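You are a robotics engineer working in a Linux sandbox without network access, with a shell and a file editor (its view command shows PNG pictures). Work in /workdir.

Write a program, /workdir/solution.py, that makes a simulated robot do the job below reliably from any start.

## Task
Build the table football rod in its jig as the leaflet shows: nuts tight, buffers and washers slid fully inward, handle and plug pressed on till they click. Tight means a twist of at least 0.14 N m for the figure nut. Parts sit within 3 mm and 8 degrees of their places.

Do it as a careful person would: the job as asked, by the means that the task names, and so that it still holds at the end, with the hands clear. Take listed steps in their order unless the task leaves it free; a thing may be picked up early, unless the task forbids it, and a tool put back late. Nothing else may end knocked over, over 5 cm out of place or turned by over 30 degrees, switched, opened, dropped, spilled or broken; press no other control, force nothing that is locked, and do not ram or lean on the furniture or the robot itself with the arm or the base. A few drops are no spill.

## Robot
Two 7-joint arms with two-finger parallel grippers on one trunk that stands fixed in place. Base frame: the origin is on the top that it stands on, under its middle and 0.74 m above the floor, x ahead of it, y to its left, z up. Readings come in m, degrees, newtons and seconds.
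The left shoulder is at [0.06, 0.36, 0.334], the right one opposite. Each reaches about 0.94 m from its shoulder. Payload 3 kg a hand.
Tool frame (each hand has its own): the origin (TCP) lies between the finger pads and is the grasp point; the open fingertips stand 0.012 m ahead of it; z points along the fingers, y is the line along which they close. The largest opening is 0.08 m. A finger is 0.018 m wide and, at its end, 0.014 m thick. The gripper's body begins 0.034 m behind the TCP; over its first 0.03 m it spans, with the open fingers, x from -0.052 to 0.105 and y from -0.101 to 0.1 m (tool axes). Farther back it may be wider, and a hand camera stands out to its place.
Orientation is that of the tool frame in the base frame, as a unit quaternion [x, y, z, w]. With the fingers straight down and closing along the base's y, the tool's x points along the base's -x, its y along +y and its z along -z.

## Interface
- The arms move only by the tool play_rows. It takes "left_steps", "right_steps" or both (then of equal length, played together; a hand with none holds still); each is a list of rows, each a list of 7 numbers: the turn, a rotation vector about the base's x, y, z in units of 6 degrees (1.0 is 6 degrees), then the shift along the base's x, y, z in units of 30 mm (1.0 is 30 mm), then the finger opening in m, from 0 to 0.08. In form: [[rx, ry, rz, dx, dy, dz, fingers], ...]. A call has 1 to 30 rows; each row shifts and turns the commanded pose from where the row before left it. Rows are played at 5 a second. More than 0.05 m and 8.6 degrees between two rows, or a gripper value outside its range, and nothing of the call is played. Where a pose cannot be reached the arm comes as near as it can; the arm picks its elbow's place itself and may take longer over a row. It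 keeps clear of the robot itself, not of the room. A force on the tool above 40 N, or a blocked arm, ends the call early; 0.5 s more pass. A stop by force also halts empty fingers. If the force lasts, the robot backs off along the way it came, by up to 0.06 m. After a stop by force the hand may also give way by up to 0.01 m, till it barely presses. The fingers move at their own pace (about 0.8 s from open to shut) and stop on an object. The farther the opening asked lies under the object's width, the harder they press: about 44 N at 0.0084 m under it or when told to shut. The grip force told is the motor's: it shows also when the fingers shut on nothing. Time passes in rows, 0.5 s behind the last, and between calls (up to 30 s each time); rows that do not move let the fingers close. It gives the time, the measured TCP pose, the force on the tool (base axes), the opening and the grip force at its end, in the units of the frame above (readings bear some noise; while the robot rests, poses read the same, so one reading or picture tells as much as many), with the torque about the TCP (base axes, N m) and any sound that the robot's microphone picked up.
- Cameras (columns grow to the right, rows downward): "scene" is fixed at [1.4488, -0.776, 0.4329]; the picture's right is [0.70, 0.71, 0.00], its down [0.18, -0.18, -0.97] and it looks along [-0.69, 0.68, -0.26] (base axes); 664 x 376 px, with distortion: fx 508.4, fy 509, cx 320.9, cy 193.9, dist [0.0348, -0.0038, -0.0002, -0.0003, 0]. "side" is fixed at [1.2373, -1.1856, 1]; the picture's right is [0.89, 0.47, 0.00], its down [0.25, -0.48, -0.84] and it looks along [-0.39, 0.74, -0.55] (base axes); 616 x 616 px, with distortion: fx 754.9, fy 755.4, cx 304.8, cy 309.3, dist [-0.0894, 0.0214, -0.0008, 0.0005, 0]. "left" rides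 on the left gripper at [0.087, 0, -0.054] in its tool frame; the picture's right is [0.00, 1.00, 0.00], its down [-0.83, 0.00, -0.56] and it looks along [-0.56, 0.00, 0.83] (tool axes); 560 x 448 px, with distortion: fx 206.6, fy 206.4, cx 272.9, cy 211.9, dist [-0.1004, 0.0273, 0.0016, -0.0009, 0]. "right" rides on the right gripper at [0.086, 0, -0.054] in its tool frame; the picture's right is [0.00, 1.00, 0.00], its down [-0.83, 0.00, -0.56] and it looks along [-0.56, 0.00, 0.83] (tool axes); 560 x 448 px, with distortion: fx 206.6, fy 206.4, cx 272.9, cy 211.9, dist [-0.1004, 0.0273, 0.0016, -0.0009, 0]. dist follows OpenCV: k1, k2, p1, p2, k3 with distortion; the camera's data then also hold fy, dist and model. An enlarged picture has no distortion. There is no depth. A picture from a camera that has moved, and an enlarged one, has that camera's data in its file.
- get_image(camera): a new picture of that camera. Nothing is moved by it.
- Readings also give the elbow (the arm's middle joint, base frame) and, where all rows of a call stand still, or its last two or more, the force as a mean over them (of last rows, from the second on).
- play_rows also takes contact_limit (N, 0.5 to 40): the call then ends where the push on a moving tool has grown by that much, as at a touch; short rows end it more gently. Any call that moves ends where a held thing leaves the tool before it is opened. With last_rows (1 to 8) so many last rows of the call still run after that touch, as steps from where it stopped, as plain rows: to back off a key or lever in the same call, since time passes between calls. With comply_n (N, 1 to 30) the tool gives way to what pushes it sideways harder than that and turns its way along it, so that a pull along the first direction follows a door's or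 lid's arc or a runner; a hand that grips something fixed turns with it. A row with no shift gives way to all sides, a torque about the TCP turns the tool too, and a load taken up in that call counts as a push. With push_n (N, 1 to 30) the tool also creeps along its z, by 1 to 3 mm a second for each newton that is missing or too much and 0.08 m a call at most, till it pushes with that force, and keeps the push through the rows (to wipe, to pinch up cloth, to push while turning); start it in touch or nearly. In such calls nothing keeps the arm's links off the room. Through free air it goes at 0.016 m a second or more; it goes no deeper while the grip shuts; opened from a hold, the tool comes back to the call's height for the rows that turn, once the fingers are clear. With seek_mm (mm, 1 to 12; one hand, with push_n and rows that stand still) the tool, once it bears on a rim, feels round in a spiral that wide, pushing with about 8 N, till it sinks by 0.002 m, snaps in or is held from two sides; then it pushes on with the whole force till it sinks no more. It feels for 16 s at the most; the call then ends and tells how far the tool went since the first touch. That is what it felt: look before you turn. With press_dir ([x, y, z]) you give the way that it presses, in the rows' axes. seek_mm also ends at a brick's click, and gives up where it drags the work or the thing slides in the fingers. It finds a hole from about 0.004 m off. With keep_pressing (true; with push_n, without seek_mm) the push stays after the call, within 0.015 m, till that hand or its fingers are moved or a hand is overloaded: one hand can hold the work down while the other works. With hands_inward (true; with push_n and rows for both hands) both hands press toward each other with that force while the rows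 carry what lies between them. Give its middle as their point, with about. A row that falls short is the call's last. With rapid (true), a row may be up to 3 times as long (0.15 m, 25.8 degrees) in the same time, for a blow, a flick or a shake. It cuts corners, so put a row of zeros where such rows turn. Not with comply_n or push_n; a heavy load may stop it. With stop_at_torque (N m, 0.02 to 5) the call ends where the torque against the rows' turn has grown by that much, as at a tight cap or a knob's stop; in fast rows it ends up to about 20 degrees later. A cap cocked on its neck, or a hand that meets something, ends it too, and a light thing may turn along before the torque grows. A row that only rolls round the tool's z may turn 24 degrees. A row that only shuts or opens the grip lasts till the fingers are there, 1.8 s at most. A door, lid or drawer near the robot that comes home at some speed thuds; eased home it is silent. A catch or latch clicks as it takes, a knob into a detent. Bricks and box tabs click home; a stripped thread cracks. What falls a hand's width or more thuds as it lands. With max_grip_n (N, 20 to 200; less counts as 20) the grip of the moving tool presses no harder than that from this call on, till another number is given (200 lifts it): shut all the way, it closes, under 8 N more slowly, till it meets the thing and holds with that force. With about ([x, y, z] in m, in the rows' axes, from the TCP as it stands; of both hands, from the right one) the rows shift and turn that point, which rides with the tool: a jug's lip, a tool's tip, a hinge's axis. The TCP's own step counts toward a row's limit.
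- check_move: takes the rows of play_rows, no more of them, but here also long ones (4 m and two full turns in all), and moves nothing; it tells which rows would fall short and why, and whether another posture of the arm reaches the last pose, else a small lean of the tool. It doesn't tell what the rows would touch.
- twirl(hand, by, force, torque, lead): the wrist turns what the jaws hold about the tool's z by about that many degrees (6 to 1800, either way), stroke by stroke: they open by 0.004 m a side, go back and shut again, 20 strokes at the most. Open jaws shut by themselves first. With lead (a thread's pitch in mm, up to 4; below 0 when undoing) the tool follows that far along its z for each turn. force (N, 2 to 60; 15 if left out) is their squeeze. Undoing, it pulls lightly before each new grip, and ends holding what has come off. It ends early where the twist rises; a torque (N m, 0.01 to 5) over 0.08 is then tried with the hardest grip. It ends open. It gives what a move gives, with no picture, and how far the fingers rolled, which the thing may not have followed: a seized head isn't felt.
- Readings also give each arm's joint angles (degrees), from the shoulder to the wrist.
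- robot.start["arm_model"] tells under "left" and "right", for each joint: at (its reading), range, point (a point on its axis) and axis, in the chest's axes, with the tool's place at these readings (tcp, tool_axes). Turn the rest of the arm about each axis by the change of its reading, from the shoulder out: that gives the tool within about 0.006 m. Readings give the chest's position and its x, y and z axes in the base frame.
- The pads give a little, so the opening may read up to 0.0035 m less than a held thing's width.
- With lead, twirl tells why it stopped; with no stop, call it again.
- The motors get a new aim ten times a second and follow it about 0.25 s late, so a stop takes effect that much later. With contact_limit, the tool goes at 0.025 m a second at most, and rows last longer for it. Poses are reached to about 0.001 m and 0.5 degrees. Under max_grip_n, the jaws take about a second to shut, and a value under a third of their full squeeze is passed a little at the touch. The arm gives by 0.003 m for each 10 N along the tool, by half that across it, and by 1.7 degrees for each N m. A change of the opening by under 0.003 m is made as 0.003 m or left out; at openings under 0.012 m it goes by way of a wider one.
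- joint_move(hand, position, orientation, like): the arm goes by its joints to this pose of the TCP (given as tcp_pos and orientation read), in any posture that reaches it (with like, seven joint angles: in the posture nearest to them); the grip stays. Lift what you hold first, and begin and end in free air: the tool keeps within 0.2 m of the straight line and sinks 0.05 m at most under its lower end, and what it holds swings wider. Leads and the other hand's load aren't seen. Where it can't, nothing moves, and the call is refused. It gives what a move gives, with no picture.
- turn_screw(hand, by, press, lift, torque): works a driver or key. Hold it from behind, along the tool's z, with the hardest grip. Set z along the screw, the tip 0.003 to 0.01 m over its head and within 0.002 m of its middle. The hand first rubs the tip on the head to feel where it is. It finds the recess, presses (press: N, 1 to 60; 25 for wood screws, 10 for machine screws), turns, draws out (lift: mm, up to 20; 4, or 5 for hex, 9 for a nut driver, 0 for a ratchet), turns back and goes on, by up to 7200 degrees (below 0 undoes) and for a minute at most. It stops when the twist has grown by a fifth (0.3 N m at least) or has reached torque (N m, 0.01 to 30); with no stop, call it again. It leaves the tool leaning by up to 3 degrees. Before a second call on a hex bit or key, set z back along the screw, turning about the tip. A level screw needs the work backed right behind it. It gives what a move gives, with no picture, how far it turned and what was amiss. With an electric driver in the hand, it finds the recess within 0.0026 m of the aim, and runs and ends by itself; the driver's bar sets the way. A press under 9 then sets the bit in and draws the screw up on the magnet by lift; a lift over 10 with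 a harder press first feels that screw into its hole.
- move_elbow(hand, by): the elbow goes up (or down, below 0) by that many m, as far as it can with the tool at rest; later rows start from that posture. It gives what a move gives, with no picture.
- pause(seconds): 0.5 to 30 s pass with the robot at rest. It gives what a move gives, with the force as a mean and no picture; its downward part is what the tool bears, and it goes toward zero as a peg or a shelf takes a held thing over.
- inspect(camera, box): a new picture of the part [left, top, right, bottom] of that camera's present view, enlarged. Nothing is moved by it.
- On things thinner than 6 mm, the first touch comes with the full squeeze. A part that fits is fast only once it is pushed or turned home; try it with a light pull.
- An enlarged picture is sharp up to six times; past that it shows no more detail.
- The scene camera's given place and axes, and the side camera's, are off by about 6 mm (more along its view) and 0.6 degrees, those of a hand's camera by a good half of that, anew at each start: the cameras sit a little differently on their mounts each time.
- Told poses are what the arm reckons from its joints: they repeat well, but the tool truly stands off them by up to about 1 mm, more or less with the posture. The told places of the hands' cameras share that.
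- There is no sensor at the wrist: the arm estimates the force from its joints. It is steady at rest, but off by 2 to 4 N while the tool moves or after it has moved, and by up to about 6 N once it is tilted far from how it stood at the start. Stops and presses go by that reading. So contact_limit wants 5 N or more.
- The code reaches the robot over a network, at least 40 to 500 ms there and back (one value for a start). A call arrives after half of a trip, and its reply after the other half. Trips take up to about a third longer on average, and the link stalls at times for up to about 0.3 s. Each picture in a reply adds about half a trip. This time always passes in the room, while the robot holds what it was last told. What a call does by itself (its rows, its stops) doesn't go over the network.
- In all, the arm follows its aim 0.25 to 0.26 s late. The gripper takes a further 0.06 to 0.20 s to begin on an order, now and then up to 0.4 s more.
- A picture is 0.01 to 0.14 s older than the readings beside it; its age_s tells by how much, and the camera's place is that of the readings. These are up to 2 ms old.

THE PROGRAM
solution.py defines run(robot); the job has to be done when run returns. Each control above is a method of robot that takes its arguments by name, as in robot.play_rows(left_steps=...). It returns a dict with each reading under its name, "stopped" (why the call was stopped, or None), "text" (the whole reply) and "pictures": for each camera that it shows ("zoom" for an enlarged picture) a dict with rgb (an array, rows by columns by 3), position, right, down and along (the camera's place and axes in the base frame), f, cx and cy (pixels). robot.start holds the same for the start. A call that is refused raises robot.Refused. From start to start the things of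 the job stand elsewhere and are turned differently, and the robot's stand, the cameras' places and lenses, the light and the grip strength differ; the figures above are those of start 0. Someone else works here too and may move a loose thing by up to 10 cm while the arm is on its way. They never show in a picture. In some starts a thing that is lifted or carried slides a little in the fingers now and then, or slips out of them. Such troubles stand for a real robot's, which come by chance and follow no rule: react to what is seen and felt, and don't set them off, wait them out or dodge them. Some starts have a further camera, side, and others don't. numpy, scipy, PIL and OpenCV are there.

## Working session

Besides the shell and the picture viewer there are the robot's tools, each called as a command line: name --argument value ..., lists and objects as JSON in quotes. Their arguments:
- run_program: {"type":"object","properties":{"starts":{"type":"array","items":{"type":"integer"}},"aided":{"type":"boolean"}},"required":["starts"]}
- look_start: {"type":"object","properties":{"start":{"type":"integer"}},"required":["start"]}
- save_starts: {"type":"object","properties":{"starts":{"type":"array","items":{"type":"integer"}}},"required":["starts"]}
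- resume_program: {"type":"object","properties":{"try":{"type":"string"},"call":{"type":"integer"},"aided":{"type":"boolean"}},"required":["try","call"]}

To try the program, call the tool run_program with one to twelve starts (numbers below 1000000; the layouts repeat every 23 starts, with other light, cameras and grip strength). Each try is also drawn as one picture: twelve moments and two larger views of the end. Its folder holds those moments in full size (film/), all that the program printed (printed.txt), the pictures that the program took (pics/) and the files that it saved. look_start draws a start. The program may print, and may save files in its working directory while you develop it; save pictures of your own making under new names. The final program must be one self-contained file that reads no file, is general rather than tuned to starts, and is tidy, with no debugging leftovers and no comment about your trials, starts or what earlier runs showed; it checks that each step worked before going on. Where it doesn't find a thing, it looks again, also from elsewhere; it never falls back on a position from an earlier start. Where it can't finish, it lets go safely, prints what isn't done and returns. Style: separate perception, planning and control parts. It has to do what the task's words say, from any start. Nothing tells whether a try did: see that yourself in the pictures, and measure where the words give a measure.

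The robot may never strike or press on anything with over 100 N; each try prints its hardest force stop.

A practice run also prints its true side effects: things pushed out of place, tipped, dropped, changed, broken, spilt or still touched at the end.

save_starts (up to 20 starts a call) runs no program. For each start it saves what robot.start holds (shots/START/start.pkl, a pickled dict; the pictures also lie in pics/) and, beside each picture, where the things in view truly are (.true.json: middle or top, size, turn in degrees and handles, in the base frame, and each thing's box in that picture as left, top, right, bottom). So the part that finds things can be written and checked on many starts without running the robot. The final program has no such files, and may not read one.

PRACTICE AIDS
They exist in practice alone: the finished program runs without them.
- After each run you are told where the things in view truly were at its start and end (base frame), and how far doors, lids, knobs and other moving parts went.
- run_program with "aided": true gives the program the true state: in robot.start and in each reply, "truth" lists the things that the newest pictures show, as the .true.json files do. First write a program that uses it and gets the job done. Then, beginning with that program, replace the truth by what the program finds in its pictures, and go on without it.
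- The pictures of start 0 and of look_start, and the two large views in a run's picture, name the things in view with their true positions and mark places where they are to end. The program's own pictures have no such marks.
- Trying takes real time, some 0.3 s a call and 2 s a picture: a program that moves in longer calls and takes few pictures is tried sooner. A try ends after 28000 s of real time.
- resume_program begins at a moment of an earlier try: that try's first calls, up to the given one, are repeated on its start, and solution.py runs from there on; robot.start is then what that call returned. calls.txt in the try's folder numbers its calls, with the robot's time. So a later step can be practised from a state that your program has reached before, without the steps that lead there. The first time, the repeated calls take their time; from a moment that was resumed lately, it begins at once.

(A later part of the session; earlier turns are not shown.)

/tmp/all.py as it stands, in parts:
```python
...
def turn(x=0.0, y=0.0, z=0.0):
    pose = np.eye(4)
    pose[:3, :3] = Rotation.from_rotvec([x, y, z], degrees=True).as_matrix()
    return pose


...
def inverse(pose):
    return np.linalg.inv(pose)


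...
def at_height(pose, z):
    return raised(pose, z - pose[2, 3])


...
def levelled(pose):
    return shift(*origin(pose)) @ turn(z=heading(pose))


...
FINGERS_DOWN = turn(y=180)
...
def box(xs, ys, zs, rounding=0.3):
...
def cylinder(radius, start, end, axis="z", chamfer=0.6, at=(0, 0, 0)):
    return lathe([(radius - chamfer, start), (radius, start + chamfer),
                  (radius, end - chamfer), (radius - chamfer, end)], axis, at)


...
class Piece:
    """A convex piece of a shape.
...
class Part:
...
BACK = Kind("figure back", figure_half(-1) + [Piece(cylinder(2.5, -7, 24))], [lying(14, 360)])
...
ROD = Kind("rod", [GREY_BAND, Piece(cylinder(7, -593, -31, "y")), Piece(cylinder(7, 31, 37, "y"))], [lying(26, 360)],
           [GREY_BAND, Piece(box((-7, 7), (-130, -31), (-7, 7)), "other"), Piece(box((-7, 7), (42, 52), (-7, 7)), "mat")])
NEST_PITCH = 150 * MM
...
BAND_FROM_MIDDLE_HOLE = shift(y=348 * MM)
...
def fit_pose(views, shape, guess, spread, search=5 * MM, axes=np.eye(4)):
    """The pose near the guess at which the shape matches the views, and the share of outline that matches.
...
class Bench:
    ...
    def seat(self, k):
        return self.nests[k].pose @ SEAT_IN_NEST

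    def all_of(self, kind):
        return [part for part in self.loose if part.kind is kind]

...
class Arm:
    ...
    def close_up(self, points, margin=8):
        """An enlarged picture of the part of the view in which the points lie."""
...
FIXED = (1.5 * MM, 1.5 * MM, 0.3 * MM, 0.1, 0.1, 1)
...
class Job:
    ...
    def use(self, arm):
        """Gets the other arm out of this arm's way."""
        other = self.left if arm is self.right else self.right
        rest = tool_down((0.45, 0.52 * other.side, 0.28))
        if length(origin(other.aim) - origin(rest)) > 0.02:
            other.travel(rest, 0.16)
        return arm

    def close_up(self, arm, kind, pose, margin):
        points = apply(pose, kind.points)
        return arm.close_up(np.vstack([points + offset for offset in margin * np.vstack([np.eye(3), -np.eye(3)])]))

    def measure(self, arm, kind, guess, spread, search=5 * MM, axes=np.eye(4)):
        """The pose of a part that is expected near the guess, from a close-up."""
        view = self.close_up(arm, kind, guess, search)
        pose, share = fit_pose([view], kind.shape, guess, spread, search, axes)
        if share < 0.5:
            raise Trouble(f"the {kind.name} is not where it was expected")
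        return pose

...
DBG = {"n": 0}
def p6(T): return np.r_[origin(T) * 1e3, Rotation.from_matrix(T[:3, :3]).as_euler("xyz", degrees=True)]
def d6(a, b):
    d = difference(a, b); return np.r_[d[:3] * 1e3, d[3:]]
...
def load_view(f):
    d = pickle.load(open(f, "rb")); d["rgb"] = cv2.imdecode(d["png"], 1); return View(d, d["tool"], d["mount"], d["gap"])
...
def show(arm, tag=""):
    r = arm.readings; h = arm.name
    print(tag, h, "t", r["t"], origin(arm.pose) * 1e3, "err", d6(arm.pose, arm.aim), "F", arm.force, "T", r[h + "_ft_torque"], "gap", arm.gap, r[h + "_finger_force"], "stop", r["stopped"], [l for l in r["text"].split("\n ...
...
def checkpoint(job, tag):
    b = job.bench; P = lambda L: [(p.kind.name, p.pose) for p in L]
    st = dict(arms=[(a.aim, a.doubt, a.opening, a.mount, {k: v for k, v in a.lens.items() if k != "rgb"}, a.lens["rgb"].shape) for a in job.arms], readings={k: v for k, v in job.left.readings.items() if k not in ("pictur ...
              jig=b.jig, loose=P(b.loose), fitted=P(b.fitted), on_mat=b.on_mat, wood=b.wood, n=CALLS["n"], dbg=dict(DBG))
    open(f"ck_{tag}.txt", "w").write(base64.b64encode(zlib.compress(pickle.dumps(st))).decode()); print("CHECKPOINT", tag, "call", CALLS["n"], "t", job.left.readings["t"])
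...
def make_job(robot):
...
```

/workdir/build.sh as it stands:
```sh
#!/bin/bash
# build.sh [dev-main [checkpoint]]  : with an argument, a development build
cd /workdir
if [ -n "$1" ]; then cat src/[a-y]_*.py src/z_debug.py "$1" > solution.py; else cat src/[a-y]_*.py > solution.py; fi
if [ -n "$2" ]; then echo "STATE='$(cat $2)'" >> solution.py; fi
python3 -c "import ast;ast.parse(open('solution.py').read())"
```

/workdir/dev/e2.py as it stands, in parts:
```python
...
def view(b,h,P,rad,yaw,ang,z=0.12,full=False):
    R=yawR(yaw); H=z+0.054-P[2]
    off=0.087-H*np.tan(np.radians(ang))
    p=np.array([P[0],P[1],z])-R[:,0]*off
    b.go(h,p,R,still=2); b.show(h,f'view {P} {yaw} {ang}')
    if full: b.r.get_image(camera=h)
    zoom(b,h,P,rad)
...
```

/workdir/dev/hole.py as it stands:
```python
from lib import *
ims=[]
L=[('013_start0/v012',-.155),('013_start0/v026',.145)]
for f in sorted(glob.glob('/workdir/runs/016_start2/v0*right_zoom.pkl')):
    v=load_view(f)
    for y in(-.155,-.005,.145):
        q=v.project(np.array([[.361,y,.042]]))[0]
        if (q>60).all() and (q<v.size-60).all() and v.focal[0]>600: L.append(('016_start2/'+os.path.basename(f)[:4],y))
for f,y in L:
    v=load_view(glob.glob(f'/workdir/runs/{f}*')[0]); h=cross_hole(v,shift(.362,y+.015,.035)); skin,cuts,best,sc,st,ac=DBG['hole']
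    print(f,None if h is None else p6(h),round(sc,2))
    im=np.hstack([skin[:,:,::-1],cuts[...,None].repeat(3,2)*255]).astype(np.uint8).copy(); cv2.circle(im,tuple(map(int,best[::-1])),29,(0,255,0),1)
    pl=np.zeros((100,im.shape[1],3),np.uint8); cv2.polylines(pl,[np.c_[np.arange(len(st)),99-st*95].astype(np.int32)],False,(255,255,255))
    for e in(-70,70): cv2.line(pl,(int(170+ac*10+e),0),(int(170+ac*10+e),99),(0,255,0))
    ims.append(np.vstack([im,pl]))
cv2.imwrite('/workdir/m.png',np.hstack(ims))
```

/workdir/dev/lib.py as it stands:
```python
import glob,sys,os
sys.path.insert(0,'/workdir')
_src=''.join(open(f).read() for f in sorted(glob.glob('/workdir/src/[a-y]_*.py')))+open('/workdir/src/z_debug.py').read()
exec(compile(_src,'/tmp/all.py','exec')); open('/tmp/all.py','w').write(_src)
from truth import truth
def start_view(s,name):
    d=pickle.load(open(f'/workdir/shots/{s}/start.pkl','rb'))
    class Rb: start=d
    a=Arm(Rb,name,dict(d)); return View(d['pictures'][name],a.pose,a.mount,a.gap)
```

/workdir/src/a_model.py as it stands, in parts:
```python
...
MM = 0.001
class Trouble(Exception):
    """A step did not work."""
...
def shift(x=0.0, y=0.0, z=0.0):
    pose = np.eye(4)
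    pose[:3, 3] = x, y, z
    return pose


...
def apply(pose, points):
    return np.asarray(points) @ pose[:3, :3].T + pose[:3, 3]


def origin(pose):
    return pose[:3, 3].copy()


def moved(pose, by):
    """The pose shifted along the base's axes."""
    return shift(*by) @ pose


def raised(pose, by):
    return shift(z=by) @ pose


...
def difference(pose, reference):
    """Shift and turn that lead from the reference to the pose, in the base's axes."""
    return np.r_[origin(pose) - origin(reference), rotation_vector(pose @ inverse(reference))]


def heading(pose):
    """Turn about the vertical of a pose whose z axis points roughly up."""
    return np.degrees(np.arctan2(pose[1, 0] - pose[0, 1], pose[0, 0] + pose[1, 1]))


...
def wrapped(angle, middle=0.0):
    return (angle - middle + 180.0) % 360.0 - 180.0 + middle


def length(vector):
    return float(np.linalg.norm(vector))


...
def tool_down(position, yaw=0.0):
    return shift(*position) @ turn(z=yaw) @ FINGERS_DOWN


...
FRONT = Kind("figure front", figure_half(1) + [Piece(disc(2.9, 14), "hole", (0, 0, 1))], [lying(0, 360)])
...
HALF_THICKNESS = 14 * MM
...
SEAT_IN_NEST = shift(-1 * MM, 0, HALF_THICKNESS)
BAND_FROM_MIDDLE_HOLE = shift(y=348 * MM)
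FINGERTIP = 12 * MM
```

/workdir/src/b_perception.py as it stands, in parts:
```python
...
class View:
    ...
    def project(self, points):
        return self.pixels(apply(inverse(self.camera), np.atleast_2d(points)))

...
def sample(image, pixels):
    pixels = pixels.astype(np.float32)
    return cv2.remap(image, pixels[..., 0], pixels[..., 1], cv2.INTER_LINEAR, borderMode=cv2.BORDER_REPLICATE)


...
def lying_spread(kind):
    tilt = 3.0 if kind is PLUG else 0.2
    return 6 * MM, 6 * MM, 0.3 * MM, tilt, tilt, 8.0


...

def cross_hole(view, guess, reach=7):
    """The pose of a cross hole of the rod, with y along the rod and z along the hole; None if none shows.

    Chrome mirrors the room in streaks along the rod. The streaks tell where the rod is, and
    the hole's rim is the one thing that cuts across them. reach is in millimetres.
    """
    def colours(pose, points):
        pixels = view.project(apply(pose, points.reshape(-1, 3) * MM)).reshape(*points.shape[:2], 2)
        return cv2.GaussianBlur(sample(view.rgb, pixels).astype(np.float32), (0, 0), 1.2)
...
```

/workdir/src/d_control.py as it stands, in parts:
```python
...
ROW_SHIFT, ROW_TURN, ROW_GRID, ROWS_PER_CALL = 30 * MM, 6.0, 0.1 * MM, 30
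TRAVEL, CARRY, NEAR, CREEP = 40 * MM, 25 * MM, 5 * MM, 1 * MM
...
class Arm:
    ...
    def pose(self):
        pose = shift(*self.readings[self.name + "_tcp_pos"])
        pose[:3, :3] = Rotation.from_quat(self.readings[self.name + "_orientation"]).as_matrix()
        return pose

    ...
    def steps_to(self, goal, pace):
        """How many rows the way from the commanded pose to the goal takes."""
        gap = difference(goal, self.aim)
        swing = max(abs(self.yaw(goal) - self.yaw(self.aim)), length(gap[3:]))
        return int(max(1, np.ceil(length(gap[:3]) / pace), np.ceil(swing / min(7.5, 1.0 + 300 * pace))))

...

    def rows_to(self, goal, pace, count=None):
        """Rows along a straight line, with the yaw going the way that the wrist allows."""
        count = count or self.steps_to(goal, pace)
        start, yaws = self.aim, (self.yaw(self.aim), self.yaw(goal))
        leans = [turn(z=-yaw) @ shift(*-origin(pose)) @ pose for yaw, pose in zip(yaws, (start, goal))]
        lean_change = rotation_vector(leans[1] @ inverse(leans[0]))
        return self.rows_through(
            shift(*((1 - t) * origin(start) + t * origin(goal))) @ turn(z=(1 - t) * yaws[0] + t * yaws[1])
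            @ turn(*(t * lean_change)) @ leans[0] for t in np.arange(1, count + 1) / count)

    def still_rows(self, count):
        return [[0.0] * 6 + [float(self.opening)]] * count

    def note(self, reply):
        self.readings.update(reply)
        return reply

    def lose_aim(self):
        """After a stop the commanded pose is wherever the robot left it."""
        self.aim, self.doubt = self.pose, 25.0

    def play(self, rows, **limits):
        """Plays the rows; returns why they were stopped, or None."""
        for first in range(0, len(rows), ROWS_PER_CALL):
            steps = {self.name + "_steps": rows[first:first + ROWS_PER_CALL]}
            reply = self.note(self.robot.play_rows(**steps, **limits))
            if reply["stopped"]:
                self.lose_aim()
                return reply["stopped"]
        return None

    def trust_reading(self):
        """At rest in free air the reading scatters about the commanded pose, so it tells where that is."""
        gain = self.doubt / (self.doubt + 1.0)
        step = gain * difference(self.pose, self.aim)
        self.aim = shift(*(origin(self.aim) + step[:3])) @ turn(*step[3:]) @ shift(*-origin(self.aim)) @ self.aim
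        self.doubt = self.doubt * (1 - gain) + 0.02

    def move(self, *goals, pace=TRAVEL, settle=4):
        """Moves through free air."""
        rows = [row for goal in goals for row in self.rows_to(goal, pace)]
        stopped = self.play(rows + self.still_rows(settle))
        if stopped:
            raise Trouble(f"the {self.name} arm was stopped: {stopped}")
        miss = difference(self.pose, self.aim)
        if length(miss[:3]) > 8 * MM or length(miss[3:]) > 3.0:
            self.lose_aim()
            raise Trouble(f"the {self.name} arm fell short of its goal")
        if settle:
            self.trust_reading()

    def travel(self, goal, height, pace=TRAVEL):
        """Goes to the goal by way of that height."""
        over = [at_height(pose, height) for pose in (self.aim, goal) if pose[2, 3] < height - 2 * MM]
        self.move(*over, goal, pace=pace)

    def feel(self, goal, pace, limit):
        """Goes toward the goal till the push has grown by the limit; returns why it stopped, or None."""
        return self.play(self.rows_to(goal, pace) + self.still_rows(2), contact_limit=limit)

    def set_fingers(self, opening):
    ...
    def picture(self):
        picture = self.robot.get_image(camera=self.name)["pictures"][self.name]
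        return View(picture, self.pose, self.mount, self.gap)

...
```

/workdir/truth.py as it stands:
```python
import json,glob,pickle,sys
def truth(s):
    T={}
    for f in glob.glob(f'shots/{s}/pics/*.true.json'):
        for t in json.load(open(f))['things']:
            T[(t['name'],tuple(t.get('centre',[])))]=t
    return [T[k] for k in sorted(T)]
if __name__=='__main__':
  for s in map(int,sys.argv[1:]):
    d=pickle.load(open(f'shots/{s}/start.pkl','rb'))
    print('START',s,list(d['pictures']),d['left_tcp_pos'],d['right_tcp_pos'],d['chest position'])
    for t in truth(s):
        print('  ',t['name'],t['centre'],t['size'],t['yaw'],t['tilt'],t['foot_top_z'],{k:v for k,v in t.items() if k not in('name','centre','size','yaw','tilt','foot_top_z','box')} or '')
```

View /workdir/m.png

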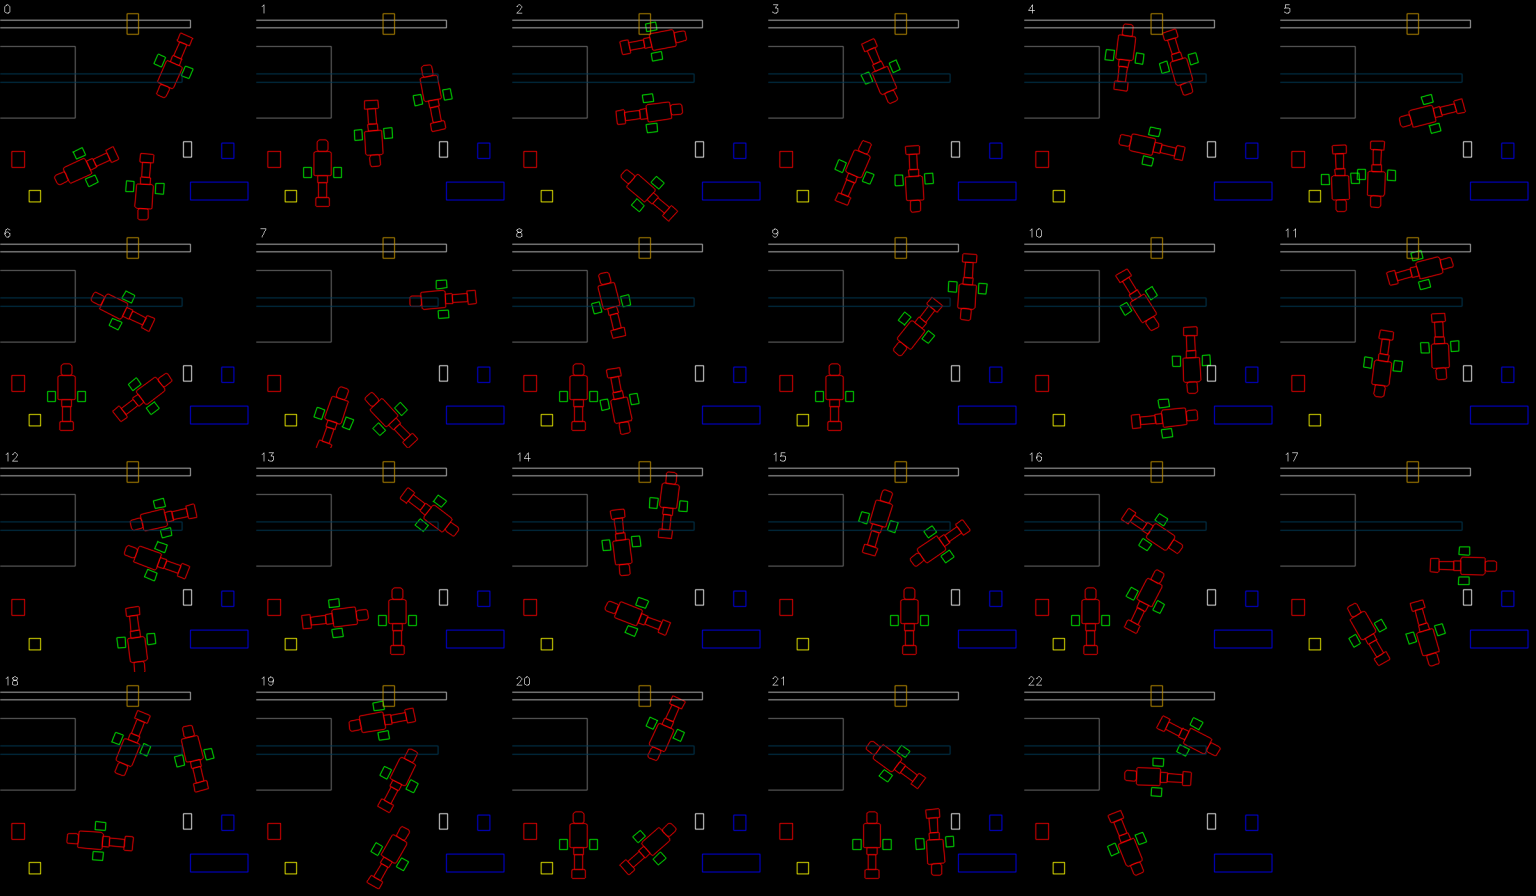

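```bash
cd /workdir && python3 - <<'E'
import re
p='src/b_perception.py'; s=open(p).read()
s=s[:s.index('def cross_hole')]+'''def cross_hole(view, guess, reach=9):
    """The middle of the mouth of one of the rod's cross holes, or None if none shows within reach millimetres.

    The guess lies on the rod's axis, with y along the rod and z along the hole. Chrome mirrors
    the room in streaks along the rod, and the hole's rim is the one thing that cuts across them.
    """
    step, half = 0.1, 42
    x, y = np.meshgrid(*[np.arange(-reach - half * step, reach + half * step, step)] * 2)
    points = apply(guess, np.stack([x, y, np.full_like(x, 6.8)], axis=-1) * MM)
    pixels = view.project(points.reshape(-1, 3)).reshape(*x.shape, 2)
    skin = cv2.GaussianBlur(sample(view.rgb, pixels).astype(np.float32), (0, 0), 1.5)
    cuts = np.linalg.norm(np.gradient(skin, axis=0), axis=2)
    cuts /= cuts + 3
    u, v = np.meshgrid(*[np.arange(-half, half + 1) * step] * 2)
    radius = np.hypot(u, v) + 1e-9
    rim, beyond = (np.exp(-((radius - r) / 0.15) ** 2) * np.abs(v) / radius for r in (3.2, 3.9))
    score = cv2.filter2D(cuts, -1, np.float32(rim / rim.sum() - beyond / beyond.sum()))[half:-half, half:-half]
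    best = tuple(np.array(np.unravel_index(np.argmax(score), score.shape)) + half)
    DBG["hole"] = (skin, cuts, best, score.max())
    return points[best] if score.max() > 0.2 else None
'''
open(p,'w').write(s)
p='src/a_model.py'; s=open(p).read()
s=s.replace('shift(y=348 * MM)','shift(y=333 * MM)')
open(p,'w').write(s)
p='dev/hole.py'; s=open(p).read()
s=s[:s.index('for f,y in L:\n')]+'''for f,y in L:
    v=load_view(glob.glob(f'/workdir/runs/{f}*')[0]); h=cross_hole(v,shift(.362,y+.013,.035)); skin,cuts,best,sc=DBG['hole']
    print(f,None if h is None else h*1e3,round(sc,2))
    im=np.vstack([skin[:,:,::-1],cuts[...,None].repeat(3,2)*255]).astype(np.uint8).copy(); cv2.circle(im,tuple(map(int,best[::-1])),32,(0,255,0),1)
    ims.append(im)
cv2.imwrite('/workdir/m.png',np.hstack(ims))
'''
open(p,'w').write(s)

p='src/d_control.py'; s=open(p).read()
a=s.index('    def play(self, rows'); b=s.index('    def trust_reading')
s=s[:a]+'''    def play(self, rows, **limits):
        return play({self: rows}, **limits)

'''+s[b:]
a=s.index('    def move(self, *goals'); b=s.index('    def travel')
s=s[:a]+'''    def move(self, *goals, pace=TRAVEL, settle=4):
        move({self: goals}, pace, settle)

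'''+s[b:]
s=s.replace('''        return self.play(self.rows_to(goal, pace) + self.still_rows(2), contact_limit=limit)
''','''        return play(rows_along({self: [goal]}, pace, 2), contact_limit=limit)
''')
s+='''

def rows_along(ways, pace, settle):
    """For each arm, rows through its goals; the arms keep in step."""
    rows = {arm: [] for arm in ways}
    for goals in zip(*ways.values()):
        count = max(arm.steps_to(goal, pace) for arm, goal in zip(ways, goals))
        for arm, goal in zip(ways, goals):
            rows[arm] += arm.rows_to(goal, count)
    return {arm: rows[arm] + arm.still_rows(settle) for arm in ways}


def play(rows, **limits):
    """Plays each arm's rows; returns why they were stopped, or None."""
    lead = next(iter(rows))
    for first in range(0, len(rows[lead]), ROWS_PER_CALL):
        steps = {arm.name + "_steps": rows[arm][first:first + ROWS_PER_CALL] for arm in rows}
        reply = lead.note(lead.robot.play_rows(**steps, **limits))
        if reply["stopped"]:
            for arm in rows:
                arm.lose_aim()
            return reply["stopped"]
    return None


def move(ways, pace=TRAVEL, settle=4):
    """Moves each arm through free air along its goals."""
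    stopped = play(rows_along(ways, pace, settle))
    if stopped:
        raise Trouble(f"a move was stopped: {stopped}")
    for arm in ways:
        miss = difference(arm.pose, arm.aim)
        if length(miss[:3]) > 8 * MM or length(miss[3:]) > 3.0:
            arm.lose_aim()
            raise Trouble(f"the {arm.name} arm fell short of its goal")
        if settle:
            arm.trust_reading()
'''
s=s.replace('''    def rows_to(self, goal, pace, count=None):
        """Rows along a straight line, with the yaw going the way that the wrist allows."""
        count = count or self.steps_to(goal, pace)
''','''    def rows_to(self, goal, count):
        """Rows along a straight line, with the yaw going the way that the wrist allows."""
''')
open(p,'w').write(s)
E
cd dev && python3 hole.py; cd ..
cat > dev/t3.py <<'E'
def run(robot):
    j=make_job(robot); b=j.bench; L=j.left
    part=min(b.all_of(FRONT),key=lambda p:p.pose[0,3])
    top=part.pose@shift(8*MM,0,HALF_THICKNESS+FINGERTIP)
    tool=tool_down(origin(top),wrapped(heading(top)+90,-45)); print(p6(tool))
    L.opening=0.0
    j.use(L).travel(raised(tool,30*MM),b.clear_height)
    p0=j.measure(L,FRONT,part.pose,lying_spread(FRONT),8*MM); print('before',p6(p0))
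    L.move(raised(tool,4*MM),pace=NEAR); show(L)
    L.move(raised(tool,-1*MM),pace=CREEP); show(L)
    L.move(raised(tool,-2.5*MM),pace=CREEP); show(L)
    L.move(moved(L.aim,(.02,0,0)),pace=2*MM); show(L)
    L.move(moved(L.aim,(.02,0,0)),pace=4*MM); show(L)
    L.move(raised(L.aim,30*MM),pace=NEAR); show(L)
    L.picture()
    p1=j.measure(L,FRONT,moved(p0,(.04,0,0)),lying_spread(FRONT),20*MM); print('after',p6(p1)); part.pose=p1
    checkpoint(j,'drag')
E
./build.sh dev/t3.py runs/016_start2/ck_backs.txt
```

```text
013_start0/v012 [ 361.4 -139.9   41.8] 0.51
013_start0/v026 [361.6 160.2  41.8] 0.3
016_start2/v034 [362.1  10.8  41.8] 0.58
016_start2/v036 [362.1  10.9  41.8] 0.57
```

resume_program --try "016_start2" --call 109

```text
start 2: the program crashed; ended at 210 s after 7 calls; force stops 1, the hardest at 40 N; side effects: fr front0 is still touched; picture: runs/017_start2/film.png
truly, at the start (base frame, m): figure back middle [0.62, -0.225, 0.028], turned 90.0 degrees; figure front middle [0.392, 0.295, 0.016], turned 11.0 degrees; figure back middle [0.62, -0.155, 0.028], turned 90.0 degrees; figure front middle [0.657, 0.286, 0.016], turned 139.0 degrees; figure back middle [0.62, -0.085, 0.028], turned 90.0 degrees; figure front middle [0.516, 0.288, 0.016], turned 8.0 degrees; football rod middle [0.361, 0.065, 0.035], turned 180.0 degrees; rod buffer middle [0.651, -0.315, 0.022], turned 180.0 degrees; rod washer middle [0.578, -0.315, 0.022], turned 0.0 degrees; rod buffer middle [0.581, 0.445, 0.022], turned 180.0 degrees; rod washer middle [0.578, 0.375, 0.022], turned 0.0 degrees; figure nut middle [0.66, 0.01, 0.014], turned 90.0 degrees; figure nut middle [0.66, 0.06, 0.014], turned 90.0 degrees; figure nut middle [0.66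, 0.11, 0.014], turned 90.0 degrees; rod handle middle [0.651, 0.43, 0.025], turned 180.0 degrees; handle plug middle [0.596, 0.081, 0.022], turned -124.0 degrees
truly, at the end (base frame, m): figure back middle [0.473, -0.155, 0.06], turned 90.0 degrees; figure front middle [0.393, 0.295, 0.016], turned 11.0 degrees; figure back middle [0.473, -0.005, 0.06], turned 90.0 degrees; figure front middle [0.657, 0.286, 0.016], turned 139.0 degrees; figure back middle [0.472, 0.145, 0.06], turned 90.0 degrees; figure front middle [0.517, 0.288, 0.016], turned 8.0 degrees; football rod middle [0.361, 0.065, 0.035], turned 180.0 degrees; rod buffer middle [0.651, -0.315, 0.022], turned 180.0 degrees; rod washer middle [0.578, -0.315, 0.022], turned 0.0 degrees; rod buffer middle [0.581, 0.445, 0.022], turned 180.0 degrees; rod washer middle [0.578, 0.375, 0.022], turned 0.0 degrees; figure nut middle [0.66, 0.01, 0.014], turned 90.0 degrees; figure nut middle [0.66, 0.06, 0.014], turned 90.0 degrees; figure nut middle [0.66, 0.11, 0.014], turned 90.0 degrees; rod handle middle [0.651, 0.43, 0.025], turned 180.0 degrees; handle plug middle [0.596, 0.081, 0.022], turned -125.0 degrees
[ 390.66  304.04   35.2  -180.      0.   -168.7 ]
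before [388.62 311.9    9.21  -0.01  -0.02 -78.43]
 left t 203.3 [390.2 303.6  39.6] err [-0.36 -0.37  0.37  0.09  0.11 -0.04] F [ 0.3 -2.   1. ] T [-0.07, 0.1, -0.01] gap 0.0 20.8 stop None []
 left t 206.2 [390.9 303.8  34.9] err [ 0.21 -0.23  0.58  0.    0.   -0.04] F [ 1.2 -1.   4.3] T [-0.17, 0.19, -0.04] gap 0.0 21.2 stop None []
 left t 208.5 [390.9 303.8  34.9] err [ 0.18 -0.2   1.89  0.    0.   -0.04] F [ 0.2 -1.4  9.4] T [-0.15, 0.22, -0.06] gap 0.0 21.2 stop None []
   [116 play_rows t=210.0] stops so far: 1, the hardest at 40 N | stopped in row 4 (left hand): the force on the tool passed its limit at 40 N (the readings are from after the stop); the commanded pose is now the measured one
Traceback (most recent call last):
  File "solution.py", line 1127, in run
    L.move(moved(L.aim,(.02,0,0)),pace=2*MM); show(L)
    ~~~~~~^^^^^^^^^^^^^^^^^^^^^^^^^^^^^^^^^^
  File "solution.py", line 837, in move
    move({self: goals}, pace, settle)
    ~~~~^^^^^^^^^^^^^^^^^^^^^^^^^^^^^
  File "solution.py", line 896, in move
    raise Trouble(f"a move was stopped: {stopped}")
<run_path>.Trouble: a move was stopped: stopped in row 4 (left hand): the force on the tool passed its limit at 40 N (the readings are from after the stop); the commanded pose is now the measured one
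```

```bash
cd /workdir && ls runs/017_start2 runs/017_start2/film; tail -8 runs/017_start2/calls.txt
```

```text
runs/017_start2:
calls.txt
film
film.png
fit001.jpg
pics
printed.txt
solution.py
v001_left_zoom.pkl

runs/017_start2/film:
00_0s.png
01_10s.png
02_33s.png
03_50s.png
04_73s.png
05_87s.png
06_104s.png
07_119s.png
08_144s.png
09_162s.png
10_190s.png
11_210s.png
109 190.4 s inspect
110 196.0 s play_rows
111 200.0 s play_rows
112 200.3 s inspect
113 203.3 s play_rows
114 206.2 s play_rows
115 208.5 s play_rows
116 210.0 s play_rows
```

View /workdir/runs/017_start2/film.png

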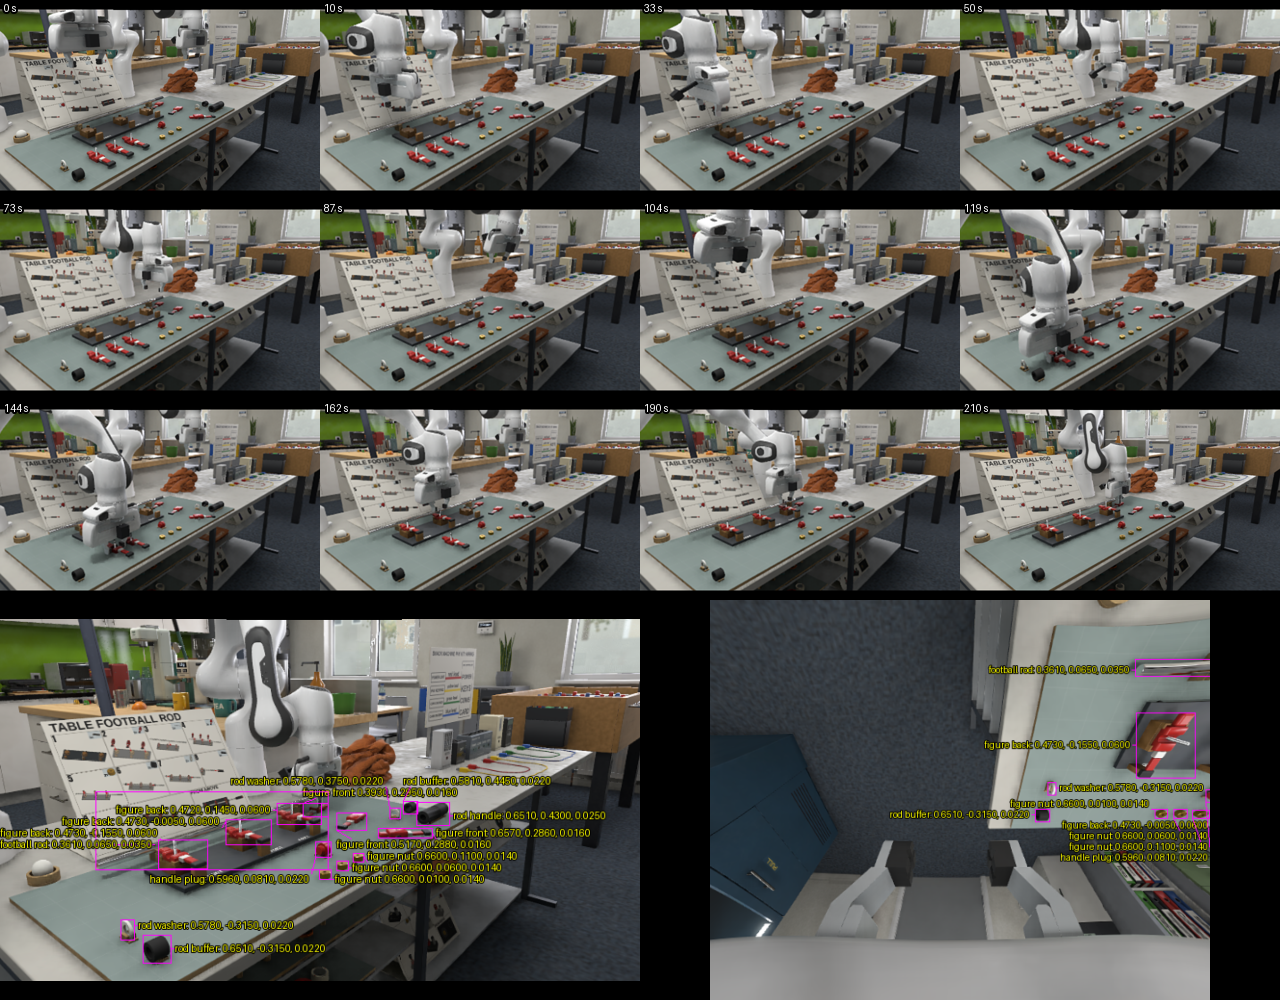

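```bash
cd /workdir && cat > dev/t3.py <<'E'
def run(robot):
    j=make_job(robot); b=j.bench; L=j.left
    part=min(b.all_of(FRONT),key=lambda p:p.pose[0,3])
    top=part.pose@shift(8*MM,0,HALF_THICKNESS+FINGERTIP)
    tool=tool_down(origin(top),wrapped(heading(top)+90,-45)); print(p6(tool))
    L.opening=0.0
    j.use(L).travel(raised(tool,30*MM),b.clear_height)
    p0=j.measure(L,FRONT,part.pose,lying_spread(FRONT),8*MM); print('before',p6(p0))
    L.move(raised(tool,4*MM),pace=NEAR); show(L)
    L.move(raised(tool,-1*MM),pace=CREEP); show(L)
    for i in range(6):
        L.play(rows_along({L:[moved(L.aim,(.001,0,0))]},MM,3)[L]); show(L)
        if length(L.force)>22: break
    L.play([[0,0,0,1/30,0,0,0]]*20+L.still_rows(2),push_n=3); show(L); L.lose_aim()
    L.move(raised(L.aim,30*MM),pace=NEAR); show(L)
    L.picture()
    p1=j.measure(L,FRONT,moved(p0,(.015,0,0)),lying_spread(FRONT),20*MM); print('after',p6(p1)); part.pose=p1
    checkpoint(j,'drag')
E
./build.sh dev/t3.py runs/016_start2/ck_backs.txt
```

```text
(no output)
```

resume_program --try "016_start2" --call 109

```text
start 2: the program ran to its end; ended at 227 s after 15 calls; force stops 0; side effects: none; picture: runs/018_start2/film.png
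truly, at the start (base frame, m): figure back middle [0.62, -0.225, 0.028], turned 90.0 degrees; figure front middle [0.392, 0.295, 0.016], turned 11.0 degrees; figure back middle [0.62, -0.155, 0.028], turned 90.0 degrees; figure front middle [0.657, 0.286, 0.016], turned 139.0 degrees; figure back middle [0.62, -0.085, 0.028], turned 90.0 degrees; figure front middle [0.516, 0.288, 0.016], turned 8.0 degrees; football rod middle [0.361, 0.065, 0.035], turned 180.0 degrees; rod buffer middle [0.651, -0.315, 0.022], turned 180.0 degrees; rod washer middle [0.578, -0.315, 0.022], turned 0.0 degrees; rod buffer middle [0.581, 0.445, 0.022], turned 180.0 degrees; rod washer middle [0.578, 0.375, 0.022], turned 0.0 degrees; figure nut middle [0.66, 0.01, 0.014], turned 90.0 degrees; figure nut middle [0.66, 0.06, 0.014], turned 90.0 degrees; figure nut middle [0.66, 0.11, 0.014], turned 90.0 degrees; rod handle middle [0.651, 0.43, 0.025], turned 180.0 degrees; handle plug middle [0.596, 0.081, 0.022], turned -124.0 degrees
truly, at the end (base frame, m): figure back middle [0.473, -0.155, 0.06], turned 90.0 degrees; figure front middle [0.404, 0.295, 0.016], turned 12.0 degrees; figure back middle [0.473, -0.005, 0.06], turned 90.0 degrees; figure front middle [0.658, 0.286, 0.016], turned 139.0 degrees; figure back middle [0.472, 0.145, 0.06], turned 90.0 degrees; figure front middle [0.517, 0.288, 0.016], turned 8.0 degrees; football rod middle [0.361, 0.065, 0.035], turned 180.0 degrees; rod buffer middle [0.651, -0.315, 0.022], turned 180.0 degrees; rod washer middle [0.578, -0.315, 0.022], turned 0.0 degrees; rod buffer middle [0.581, 0.445, 0.022], turned 180.0 degrees; rod washer middle [0.578, 0.375, 0.022], turned 0.0 degrees; figure nut middle [0.66, 0.01, 0.014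], turned 90.0 degrees; figure nut middle [0.66, 0.06, 0.014], turned 90.0 degrees; figure nut middle [0.66, 0.11, 0.014], turned 90.0 degrees; rod handle middle [0.651, 0.43, 0.025], turned 180.0 degrees; handle plug middle [0.596, 0.081, 0.022], turned -126.0 degrees
[ 390.66  304.04   35.2  -180.      0.   -168.7 ]
before [388.6  312.1    9.14  -0.01   0.01 -78.41]
 left t 203.3 [390.2 303.5  39.4] err [-0.37 -0.48  0.14  0.09  0.11 -0.04] F [ 0.3 -2.   1. ] T [-0.07, 0.1, -0.01] gap 0.0 20.7 stop None []
 left t 206.2 [390.6 304.3  35.1] err [-0.06  0.19  0.81  0.    0.   -0.04] F [ 0.7 -2.3  4.3] T [0.1, 0.12, -0.04] gap 0.0 20.9 stop None []
 left t 208.3 [390.6 304.3  35.1] err [-1.06  0.19  0.81  0.1   0.13 -0.04] F [-2.1 -1.7  5.5] T [0.1, 0.16, -0.03] gap 0.0 21.2 stop None []
 left t 210.1 [391.9 304.3  34.9] err [-0.76  0.19  0.61 -0.01  0.12 -0.04] F [-2.5 -3.6  4.4] T [0.1, 0.16, -0.05] gap 0.0 21.0 stop None []
 left t 211.9 [392.5 304.2  35.2] err [-1.16  0.09  0.91 -0.01  0.12 -0.04] F [-2.7 -3.7  4.9] T [0.09, 0.07, -0.03] gap 0.0 20.9 stop None []
 left t 213.7 [393.4 304.5  35. ] err [-1.26  0.39  0.71 -0.01  0.12 -0.04] F [-2.6 -3.7  4.8] T [0.11, 0.13, -0.05] gap 0.0 21.5 stop None []
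 left t 215.6 [395.3 304.6  35. ] err [-0.36  0.49  0.71 -0.01  0.12 -0.04] F [-3.  -3.9  4.6] T [0.18, 0.04, -0.04] gap 0.0 21.2 stop None []
 left t 217.5 [396.5 304.5  35.1] err [-0.16  0.39  0.81 -0.01  0.12 -0.04] F [-2.4 -2.9  4.8] T [0.06, 0.1, -0.03] gap 0.0 20.3 stop None []
 left t 222.7 [416.3 303.8  35.2] err [19.64 -0.31  0.91 -0.01  0.12 -0.04] F [-1.2 -1.   4.3] T [-0.13, 0.07, 0.01] gap 0.0 21.3 stop None []
 left t 225.8 [416.4 304.2  64. ] err [ 0.    0.02 -0.05  0.    0.   -0.  ] F [-0.5 -1.5 -1.9] T [0.01, -0.11, -0.08] gap 0.0 20.9 stop None []
after [400.7  312.63   9.24  -0.02  -0.03 -78.23]
CHECKPOINT drag call 124 t 225.8
```

```bash
cd /workdir && cat > dev/t4.py <<'E'
def rod_tool(hole, side):
    return hole @ shift(y=side*76*MM) @ turn(y=12) @ shift(z=3*MM) @ turn(z=90*side) @ FINGERS_DOWN
def see_hole(arm, guess):
    v=arm.close_up(apply(guess, box((-14,14),(-14,14),(6,7))))
    m=cross_hole(v,guess); skin,cuts,best,sc=DBG['hole']
    im=np.hstack([skin[:,:,::-1],cuts[...,None].repeat(3,2)*255]).astype(np.uint8).copy(); cv2.circle(im,tuple(map(int,best[::-1])),32,(0,255,0),1)
    cv2.imwrite(f"hole{DBG['n']:03d}.jpg",im); print('hole',arm.name,m*1e3,round(sc,2)); return m
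def run(robot):
    j=make_job(robot); b=j.bench; A=j.arms
    rod=b.all_of(ROD)[0]; mid=levelled(rod.pose@shift(y=-.336)); print(p6(mid))
    holes={a:mid@shift(y=a.side*NEST_PITCH) for a in A}
    for a in A: a.opening=34*MM
    move({a:[at_height(rod_tool(holes[a],a.side),.16), raised(rod_tool(holes[a],a.side),.04)] for a in A})
    M={a:see_hole(a,holes[a]) for a in A}
    d=M[j.left]-M[j.right]; print('pitch',length(d))
    holes={a:shift(*M[a][:2],mid[2,3])@turn(z=np.degrees(np.arctan2(-d[0],d[1]))) for a in A}
    T={a:rod_tool(holes[a],a.side) for a in A}
    move({a:[raised(T[a],.025)] for a in A},NEAR,0)
    print(play(rows_along({a:[T[a]] for a in A},3*MM,3),contact_limit=8))
    for a in A: show(a)
    M={a:see_hole(a,holes[a]) for a in A}
    for a in A: a.opening=4*MM
    play({a:a.still_rows(3) for a in A})
    for a in A: show(a)
    M={a:see_hole(a,holes[a]) for a in A}
    held={a:inverse(T[a])@holes[a] for a in A}
    seats={j.right:b.seat(0),j.left:b.seat(2)}
    G={a:seats[a]@inverse(held[a]) for a in A}
    move({a:[raised(T[a],.02)] for a in A},NEAR,0)
    move({a:[at_height(T[a],G[a][2,3]+.042),raised(G[a],.042)] for a in A},2*NEAR)
    for a in A: show(a); a.picture()
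    M={a:see_hole(a,a.pose@held[a]) for a in A}
    for a in A:
        print('mouth in rod frame',apply(inverse(a.pose@held[a]),M[a])*1e3)
        sh=BACK.shape+[Piece(apply(inverse(seats[a])@a.pose@held[a],cylinder(7,-80,80,'y')))]
        v=j.close_up(a,BACK,seats[a],4*MM); p,s=fit_pose([v],sh,seats[a],FIXED); print('seat',d6(p,seats[a]),s)
    checkpoint(j,'rodheld')
E
./build.sh dev/t4.py runs/018_start2/ck_drag.txt
```

```text
(no output)
```

resume_program --try "018_start2" --call 124

```text
start 2: the program ran to its end; ended at 251 s after 18 calls; force stops 0; side effects: fr rod is still touched; picture: runs/019_start2/film.png
truly, at the start (base frame, m): figure back middle [0.62, -0.225, 0.028], turned 90.0 degrees; figure front middle [0.392, 0.295, 0.016], turned 11.0 degrees; figure back middle [0.62, -0.155, 0.028], turned 90.0 degrees; figure front middle [0.657, 0.286, 0.016], turned 139.0 degrees; figure back middle [0.62, -0.085, 0.028], turned 90.0 degrees; figure front middle [0.516, 0.288, 0.016], turned 8.0 degrees; football rod middle [0.361, 0.065, 0.035], turned 180.0 degrees; rod buffer middle [0.651, -0.315, 0.022], turned 180.0 degrees; rod washer middle [0.578, -0.315, 0.022], turned 0.0 degrees; rod buffer middle [0.581, 0.445, 0.022], turned 180.0 degrees; rod washer middle [0.578, 0.375, 0.022], turned 0.0 degrees; figure nut middle [0.66, 0.01, 0.014], turned 90.0 degrees; figure nut middle [0.66, 0.06, 0.014], turned 90.0 degrees; figure nut middle [0.66, 0.11, 0.014], turned 90.0 degrees; rod handle middle [0.651, 0.43, 0.025], turned 180.0 degrees; handle plug middle [0.596, 0.081, 0.022], turned -124.0 degrees
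truly, at the end (base frame, m): figure back middle [0.473, -0.155, 0.06], turned 90.0 degrees; figure front middle [0.404, 0.295, 0.016], turned 12.0 degrees; figure back middle [0.473, -0.005, 0.06], turned 90.0 degrees; figure front middle [0.658, 0.286, 0.016], turned 139.0 degrees; figure back middle [0.472, 0.145, 0.06], turned 90.0 degrees; figure front middle [0.517, 0.288, 0.016], turned 8.0 degrees; football rod middle [0.455, 0.051, 0.097], turned 180.0 degrees; rod buffer middle [0.651, -0.315, 0.022], turned 180.0 degrees; rod washer middle [0.578, -0.315, 0.022], turned 0.0 degrees; rod buffer middle [0.581, 0.445, 0.022], turned 180.0 degrees; rod washer middle [0.578, 0.375, 0.022], turned 0.0 degrees; figure nut middle [0.66, 0.01, 0.014], turned 90.0 degrees; figure nut middle [0.66, 0.06, 0.014], turned 90.0 degrees; figure nut middle [0.66, 0.11, 0.014], turned 90.0 degrees; rod handle middle [0.651, 0.43, 0.025], turned 180.0 degrees; handle plug middle [0.596, 0.081, 0.022], turned -126.0 degrees
[360.57  10.39  35.2    0.     0.    -0.07]
hole right [ 361.78 -139.71   42.  ] 0.52
hole left [361.87 159.69  42.  ] 0.47
pitch 0.2994001503005635
None
 right t 237.8 [ 362.4 -215.9   38.4] err [-0.02 -0.2   0.24 -0.23  0.09  0.12] F [0.1 0.1 1.7] T [-0.05, -0.08, 0.09] gap 0.0345 0.0 stop None []
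 left t 237.8 [362.9 235.8  38.5] err [ 0.35  0.1   0.33 -0.01 -0.16 -0.06] F [ 1.  -2.7  1.3] T [-0.01, 0.11, 0.06] gap 0.0341 0.0 stop None []
hole right [ 362.18 -139.31   42.  ] 0.47
hole left [362.27 159.89  42.  ] 0.41
 right t 240.7 [ 361.7 -215.9   38.4] err [-0.72 -0.2   0.24 -0.24  0.26  0.04] F [-2.   0.1  2.2] T [-0.15, 0.04, 0.01] gap 0.0134 23.8 stop None []
 left t 240.7 [361.8 235.9  38.4] err [-0.75  0.2   0.23 -0.01  0.   -0.06] F [-1.7 -2.9  2.2] T [-0.04, 0.23, 0.1] gap 0.0134 25.9 stop None []
hole right [ 362.08 -139.41   42.  ] 0.47
hole left [362.17 159.99  42.  ] 0.43
 right t 248.0 [ 455.4 -230.3  100. ] err [-0.18  0.42 -0.13 -0.05  0.08  0.14] F [-0.7  1.  -0.5] T [-0.22, -0.08, 0.07] gap 0.0134 23.8 stop None []
 left t 248.0 [455.7 221.6 100.1] err [ 0.1   0.2  -0.05 -0.   -0.1  -0.06] F [-0.2 -3.4  0.2] T [0.31, -0.15, -0.02] gap 0.0134 26.0 stop None []
hole right [ 455.46 -153.7   103.78] 0.47
hole left [456.06 145.6  103.98] 0.51
mouth in rod frame [0.9 0.6 6.8]
seat [ 0.13  0.56 -0.03 -0.    0.    0.09] 0.9932885906040269
mouth in rod frame [ 1.1 -0.   6.8]
seat [-0.22 -0.35 -0.1  -0.    0.02 -0.2 ] 0.99375
CHECKPOINT rodheld call 142 t 248.0
```

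```bash
cd /workdir && ls runs/019_start2; python3 - <<'E'
import sys; sys.path.insert(0,'dev')
from lib import *
R='runs/019_start2/'
a=[cv2.resize(load_view(glob.glob(R+f)[0]).rgb[:,:,::-1],(448,358)) for f in('v007*','v009*','v010*')]
b=[cv2.resize(cv2.imread(R+f),(448,358 if 'fit' in f else 224)) for f in('fit001.jpg','hole009.jpg','hole010.jpg')]
b=[np.pad(x,((0,358-x.shape[0]),(0,0),(0,0))) for x in b]
cv2.imwrite('m.png',np.vstack([np.hstack(a),np.hstack(b)]))
E
```

```text
calls.txt
ck_rodheld.txt
film
film.png
fit001.jpg
fit002.jpg
hole001.jpg
hole002.jpg
hole003.jpg
hole004.jpg
hole005.jpg
hole006.jpg
hole009.jpg
hole010.jpg
pics
printed.txt
solution.py
v001_right_zoom.pkl
v002_left_zoom.pkl
v003_right_zoom.pkl
v004_left_zoom.pkl
v005_right_zoom.pkl
v006_left_zoom.pkl
v007_right_full.pkl
v008_left_full.pkl
v009_right_zoom.pkl
v010_left_zoom.pkl
v011_right_zoom.pkl
v012_left_zoom.pkl
```

View /workdir/m.png

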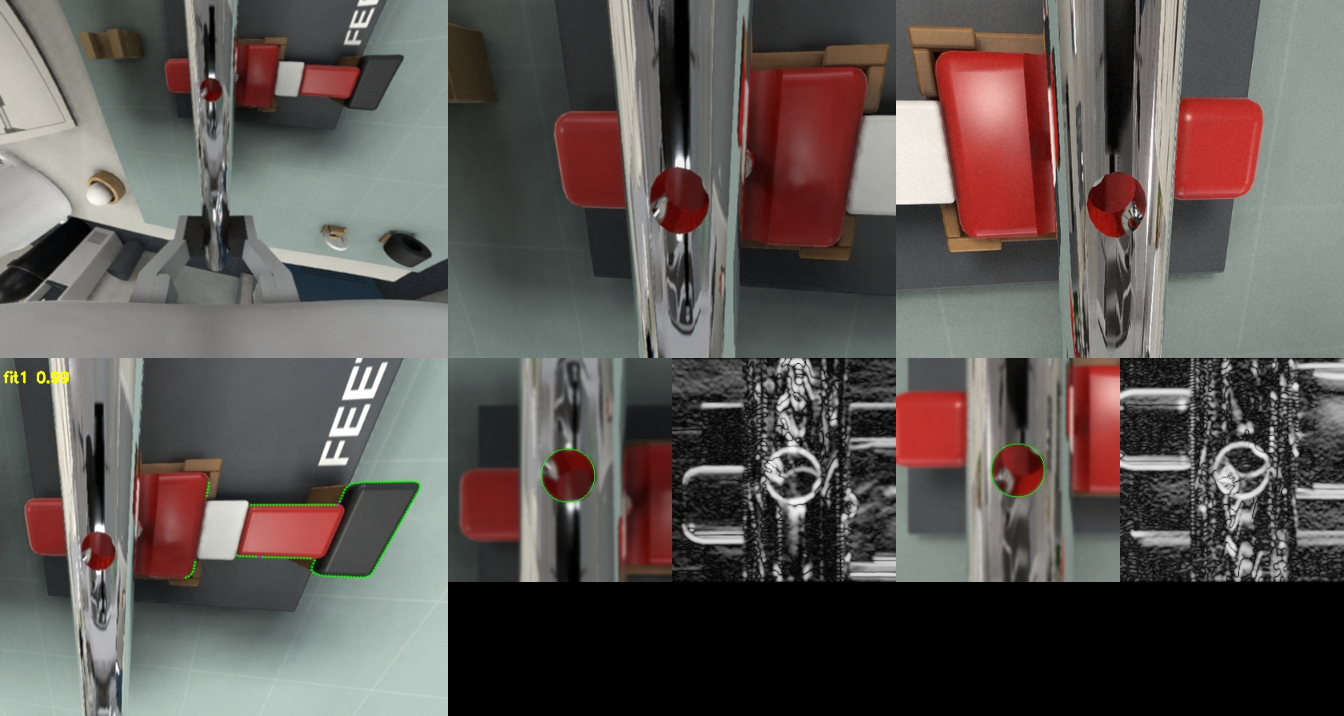

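```bash
cd /workdir && cat > dev/t5.py <<'E'
def see_hole(arm, guess):
    v=arm.close_up(apply(guess, box((-14,14),(-14,14),(6,7))))
    m=cross_hole(v,guess); skin,cuts,best,sc=DBG['hole']
    im=np.hstack([skin[:,:,::-1],cuts[...,None].repeat(3,2)*255]).astype(np.uint8).copy(); cv2.circle(im,tuple(map(int,best[::-1])),32,(0,255,0),1)
    cv2.imwrite(f"hole{DBG['n']:03d}.jpg",im); return m
def through(r,l,roll=0):
    d=(l-r)/length(l-r)
    return shift(*(l+r)/2)@turn(z=np.degrees(np.arctan2(-d[0],d[1])))@turn(x=np.degrees(np.arcsin(d[2])))@turn(y=roll)
def run(robot):
    j=make_job(robot); b=j.bench; A=j.arms
    seats={j.right:b.seat(0),j.left:b.seat(2)}; roll=0
    for it in range(3):
        axis=through(*[apply(a.pose,(0,0,3*MM)) for a in A],roll); S={}; Hh={}; off={}
        for a in A:
            guess=axis@shift(y=a.side*NEST_PITCH); m=see_hole(a,guess); off[a]=apply(inverse(guess),m); 
            sh=BACK.shape+[Piece(apply(inverse(seats[a])@guess,cylinder(7,-30,30,'y')))]
            v=j.close_up(a,BACK,seats[a],4*MM); S[a],s=fit_pose([v],sh,seats[a],FIXED); print('mouth',off[a]*1e3,'seat',d6(S[a],seats[a]),s)
        mean=np.mean([o[0] for o in off.values()]); roll+=np.degrees(np.arcsin(mean/6.8e-3))
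        rod=through(*[apply(axis,(off[a][0]-mean,a.side*NEST_PITCH+off[a][1],0)) for a in A],roll)
        goal=through(*[origin(S[a]) for a in A]); print('roll',roll,'miss',d6(rod,goal))
        G={a:goal@inverse(rod)@a.pose for a in A}; roll=0
        move({a:[raised(G[a],.035)] for a in A},NEAR)
    print(play(rows_along({a:[raised(G[a],.02)] for a in A},1*MM,3),contact_limit=7))
    for a in A: show(a)
    print(play(rows_along({a:[raised(G[a],-.0005)] for a in A},2*MM,3),contact_limit=7))
    for a in A: show(a)
    for a in A: a.opening=30*MM
    play({a:a.still_rows(3) for a in A})
    for a in A: show(a); a.picture()
    move({a:[raised(G[a],.05)] for a in A},2*NEAR)
    for a in A: a.picture()
    b.fitted.append(Part(ROD,goal@BAND_FROM_MIDDLE_HOLE)); b.loose.remove(b.all_of(ROD)[0])
    checkpoint(j,'rod')
E
./build.sh dev/t5.py runs/019_start2/ck_rodheld.txt
```

```text
(no output)
```

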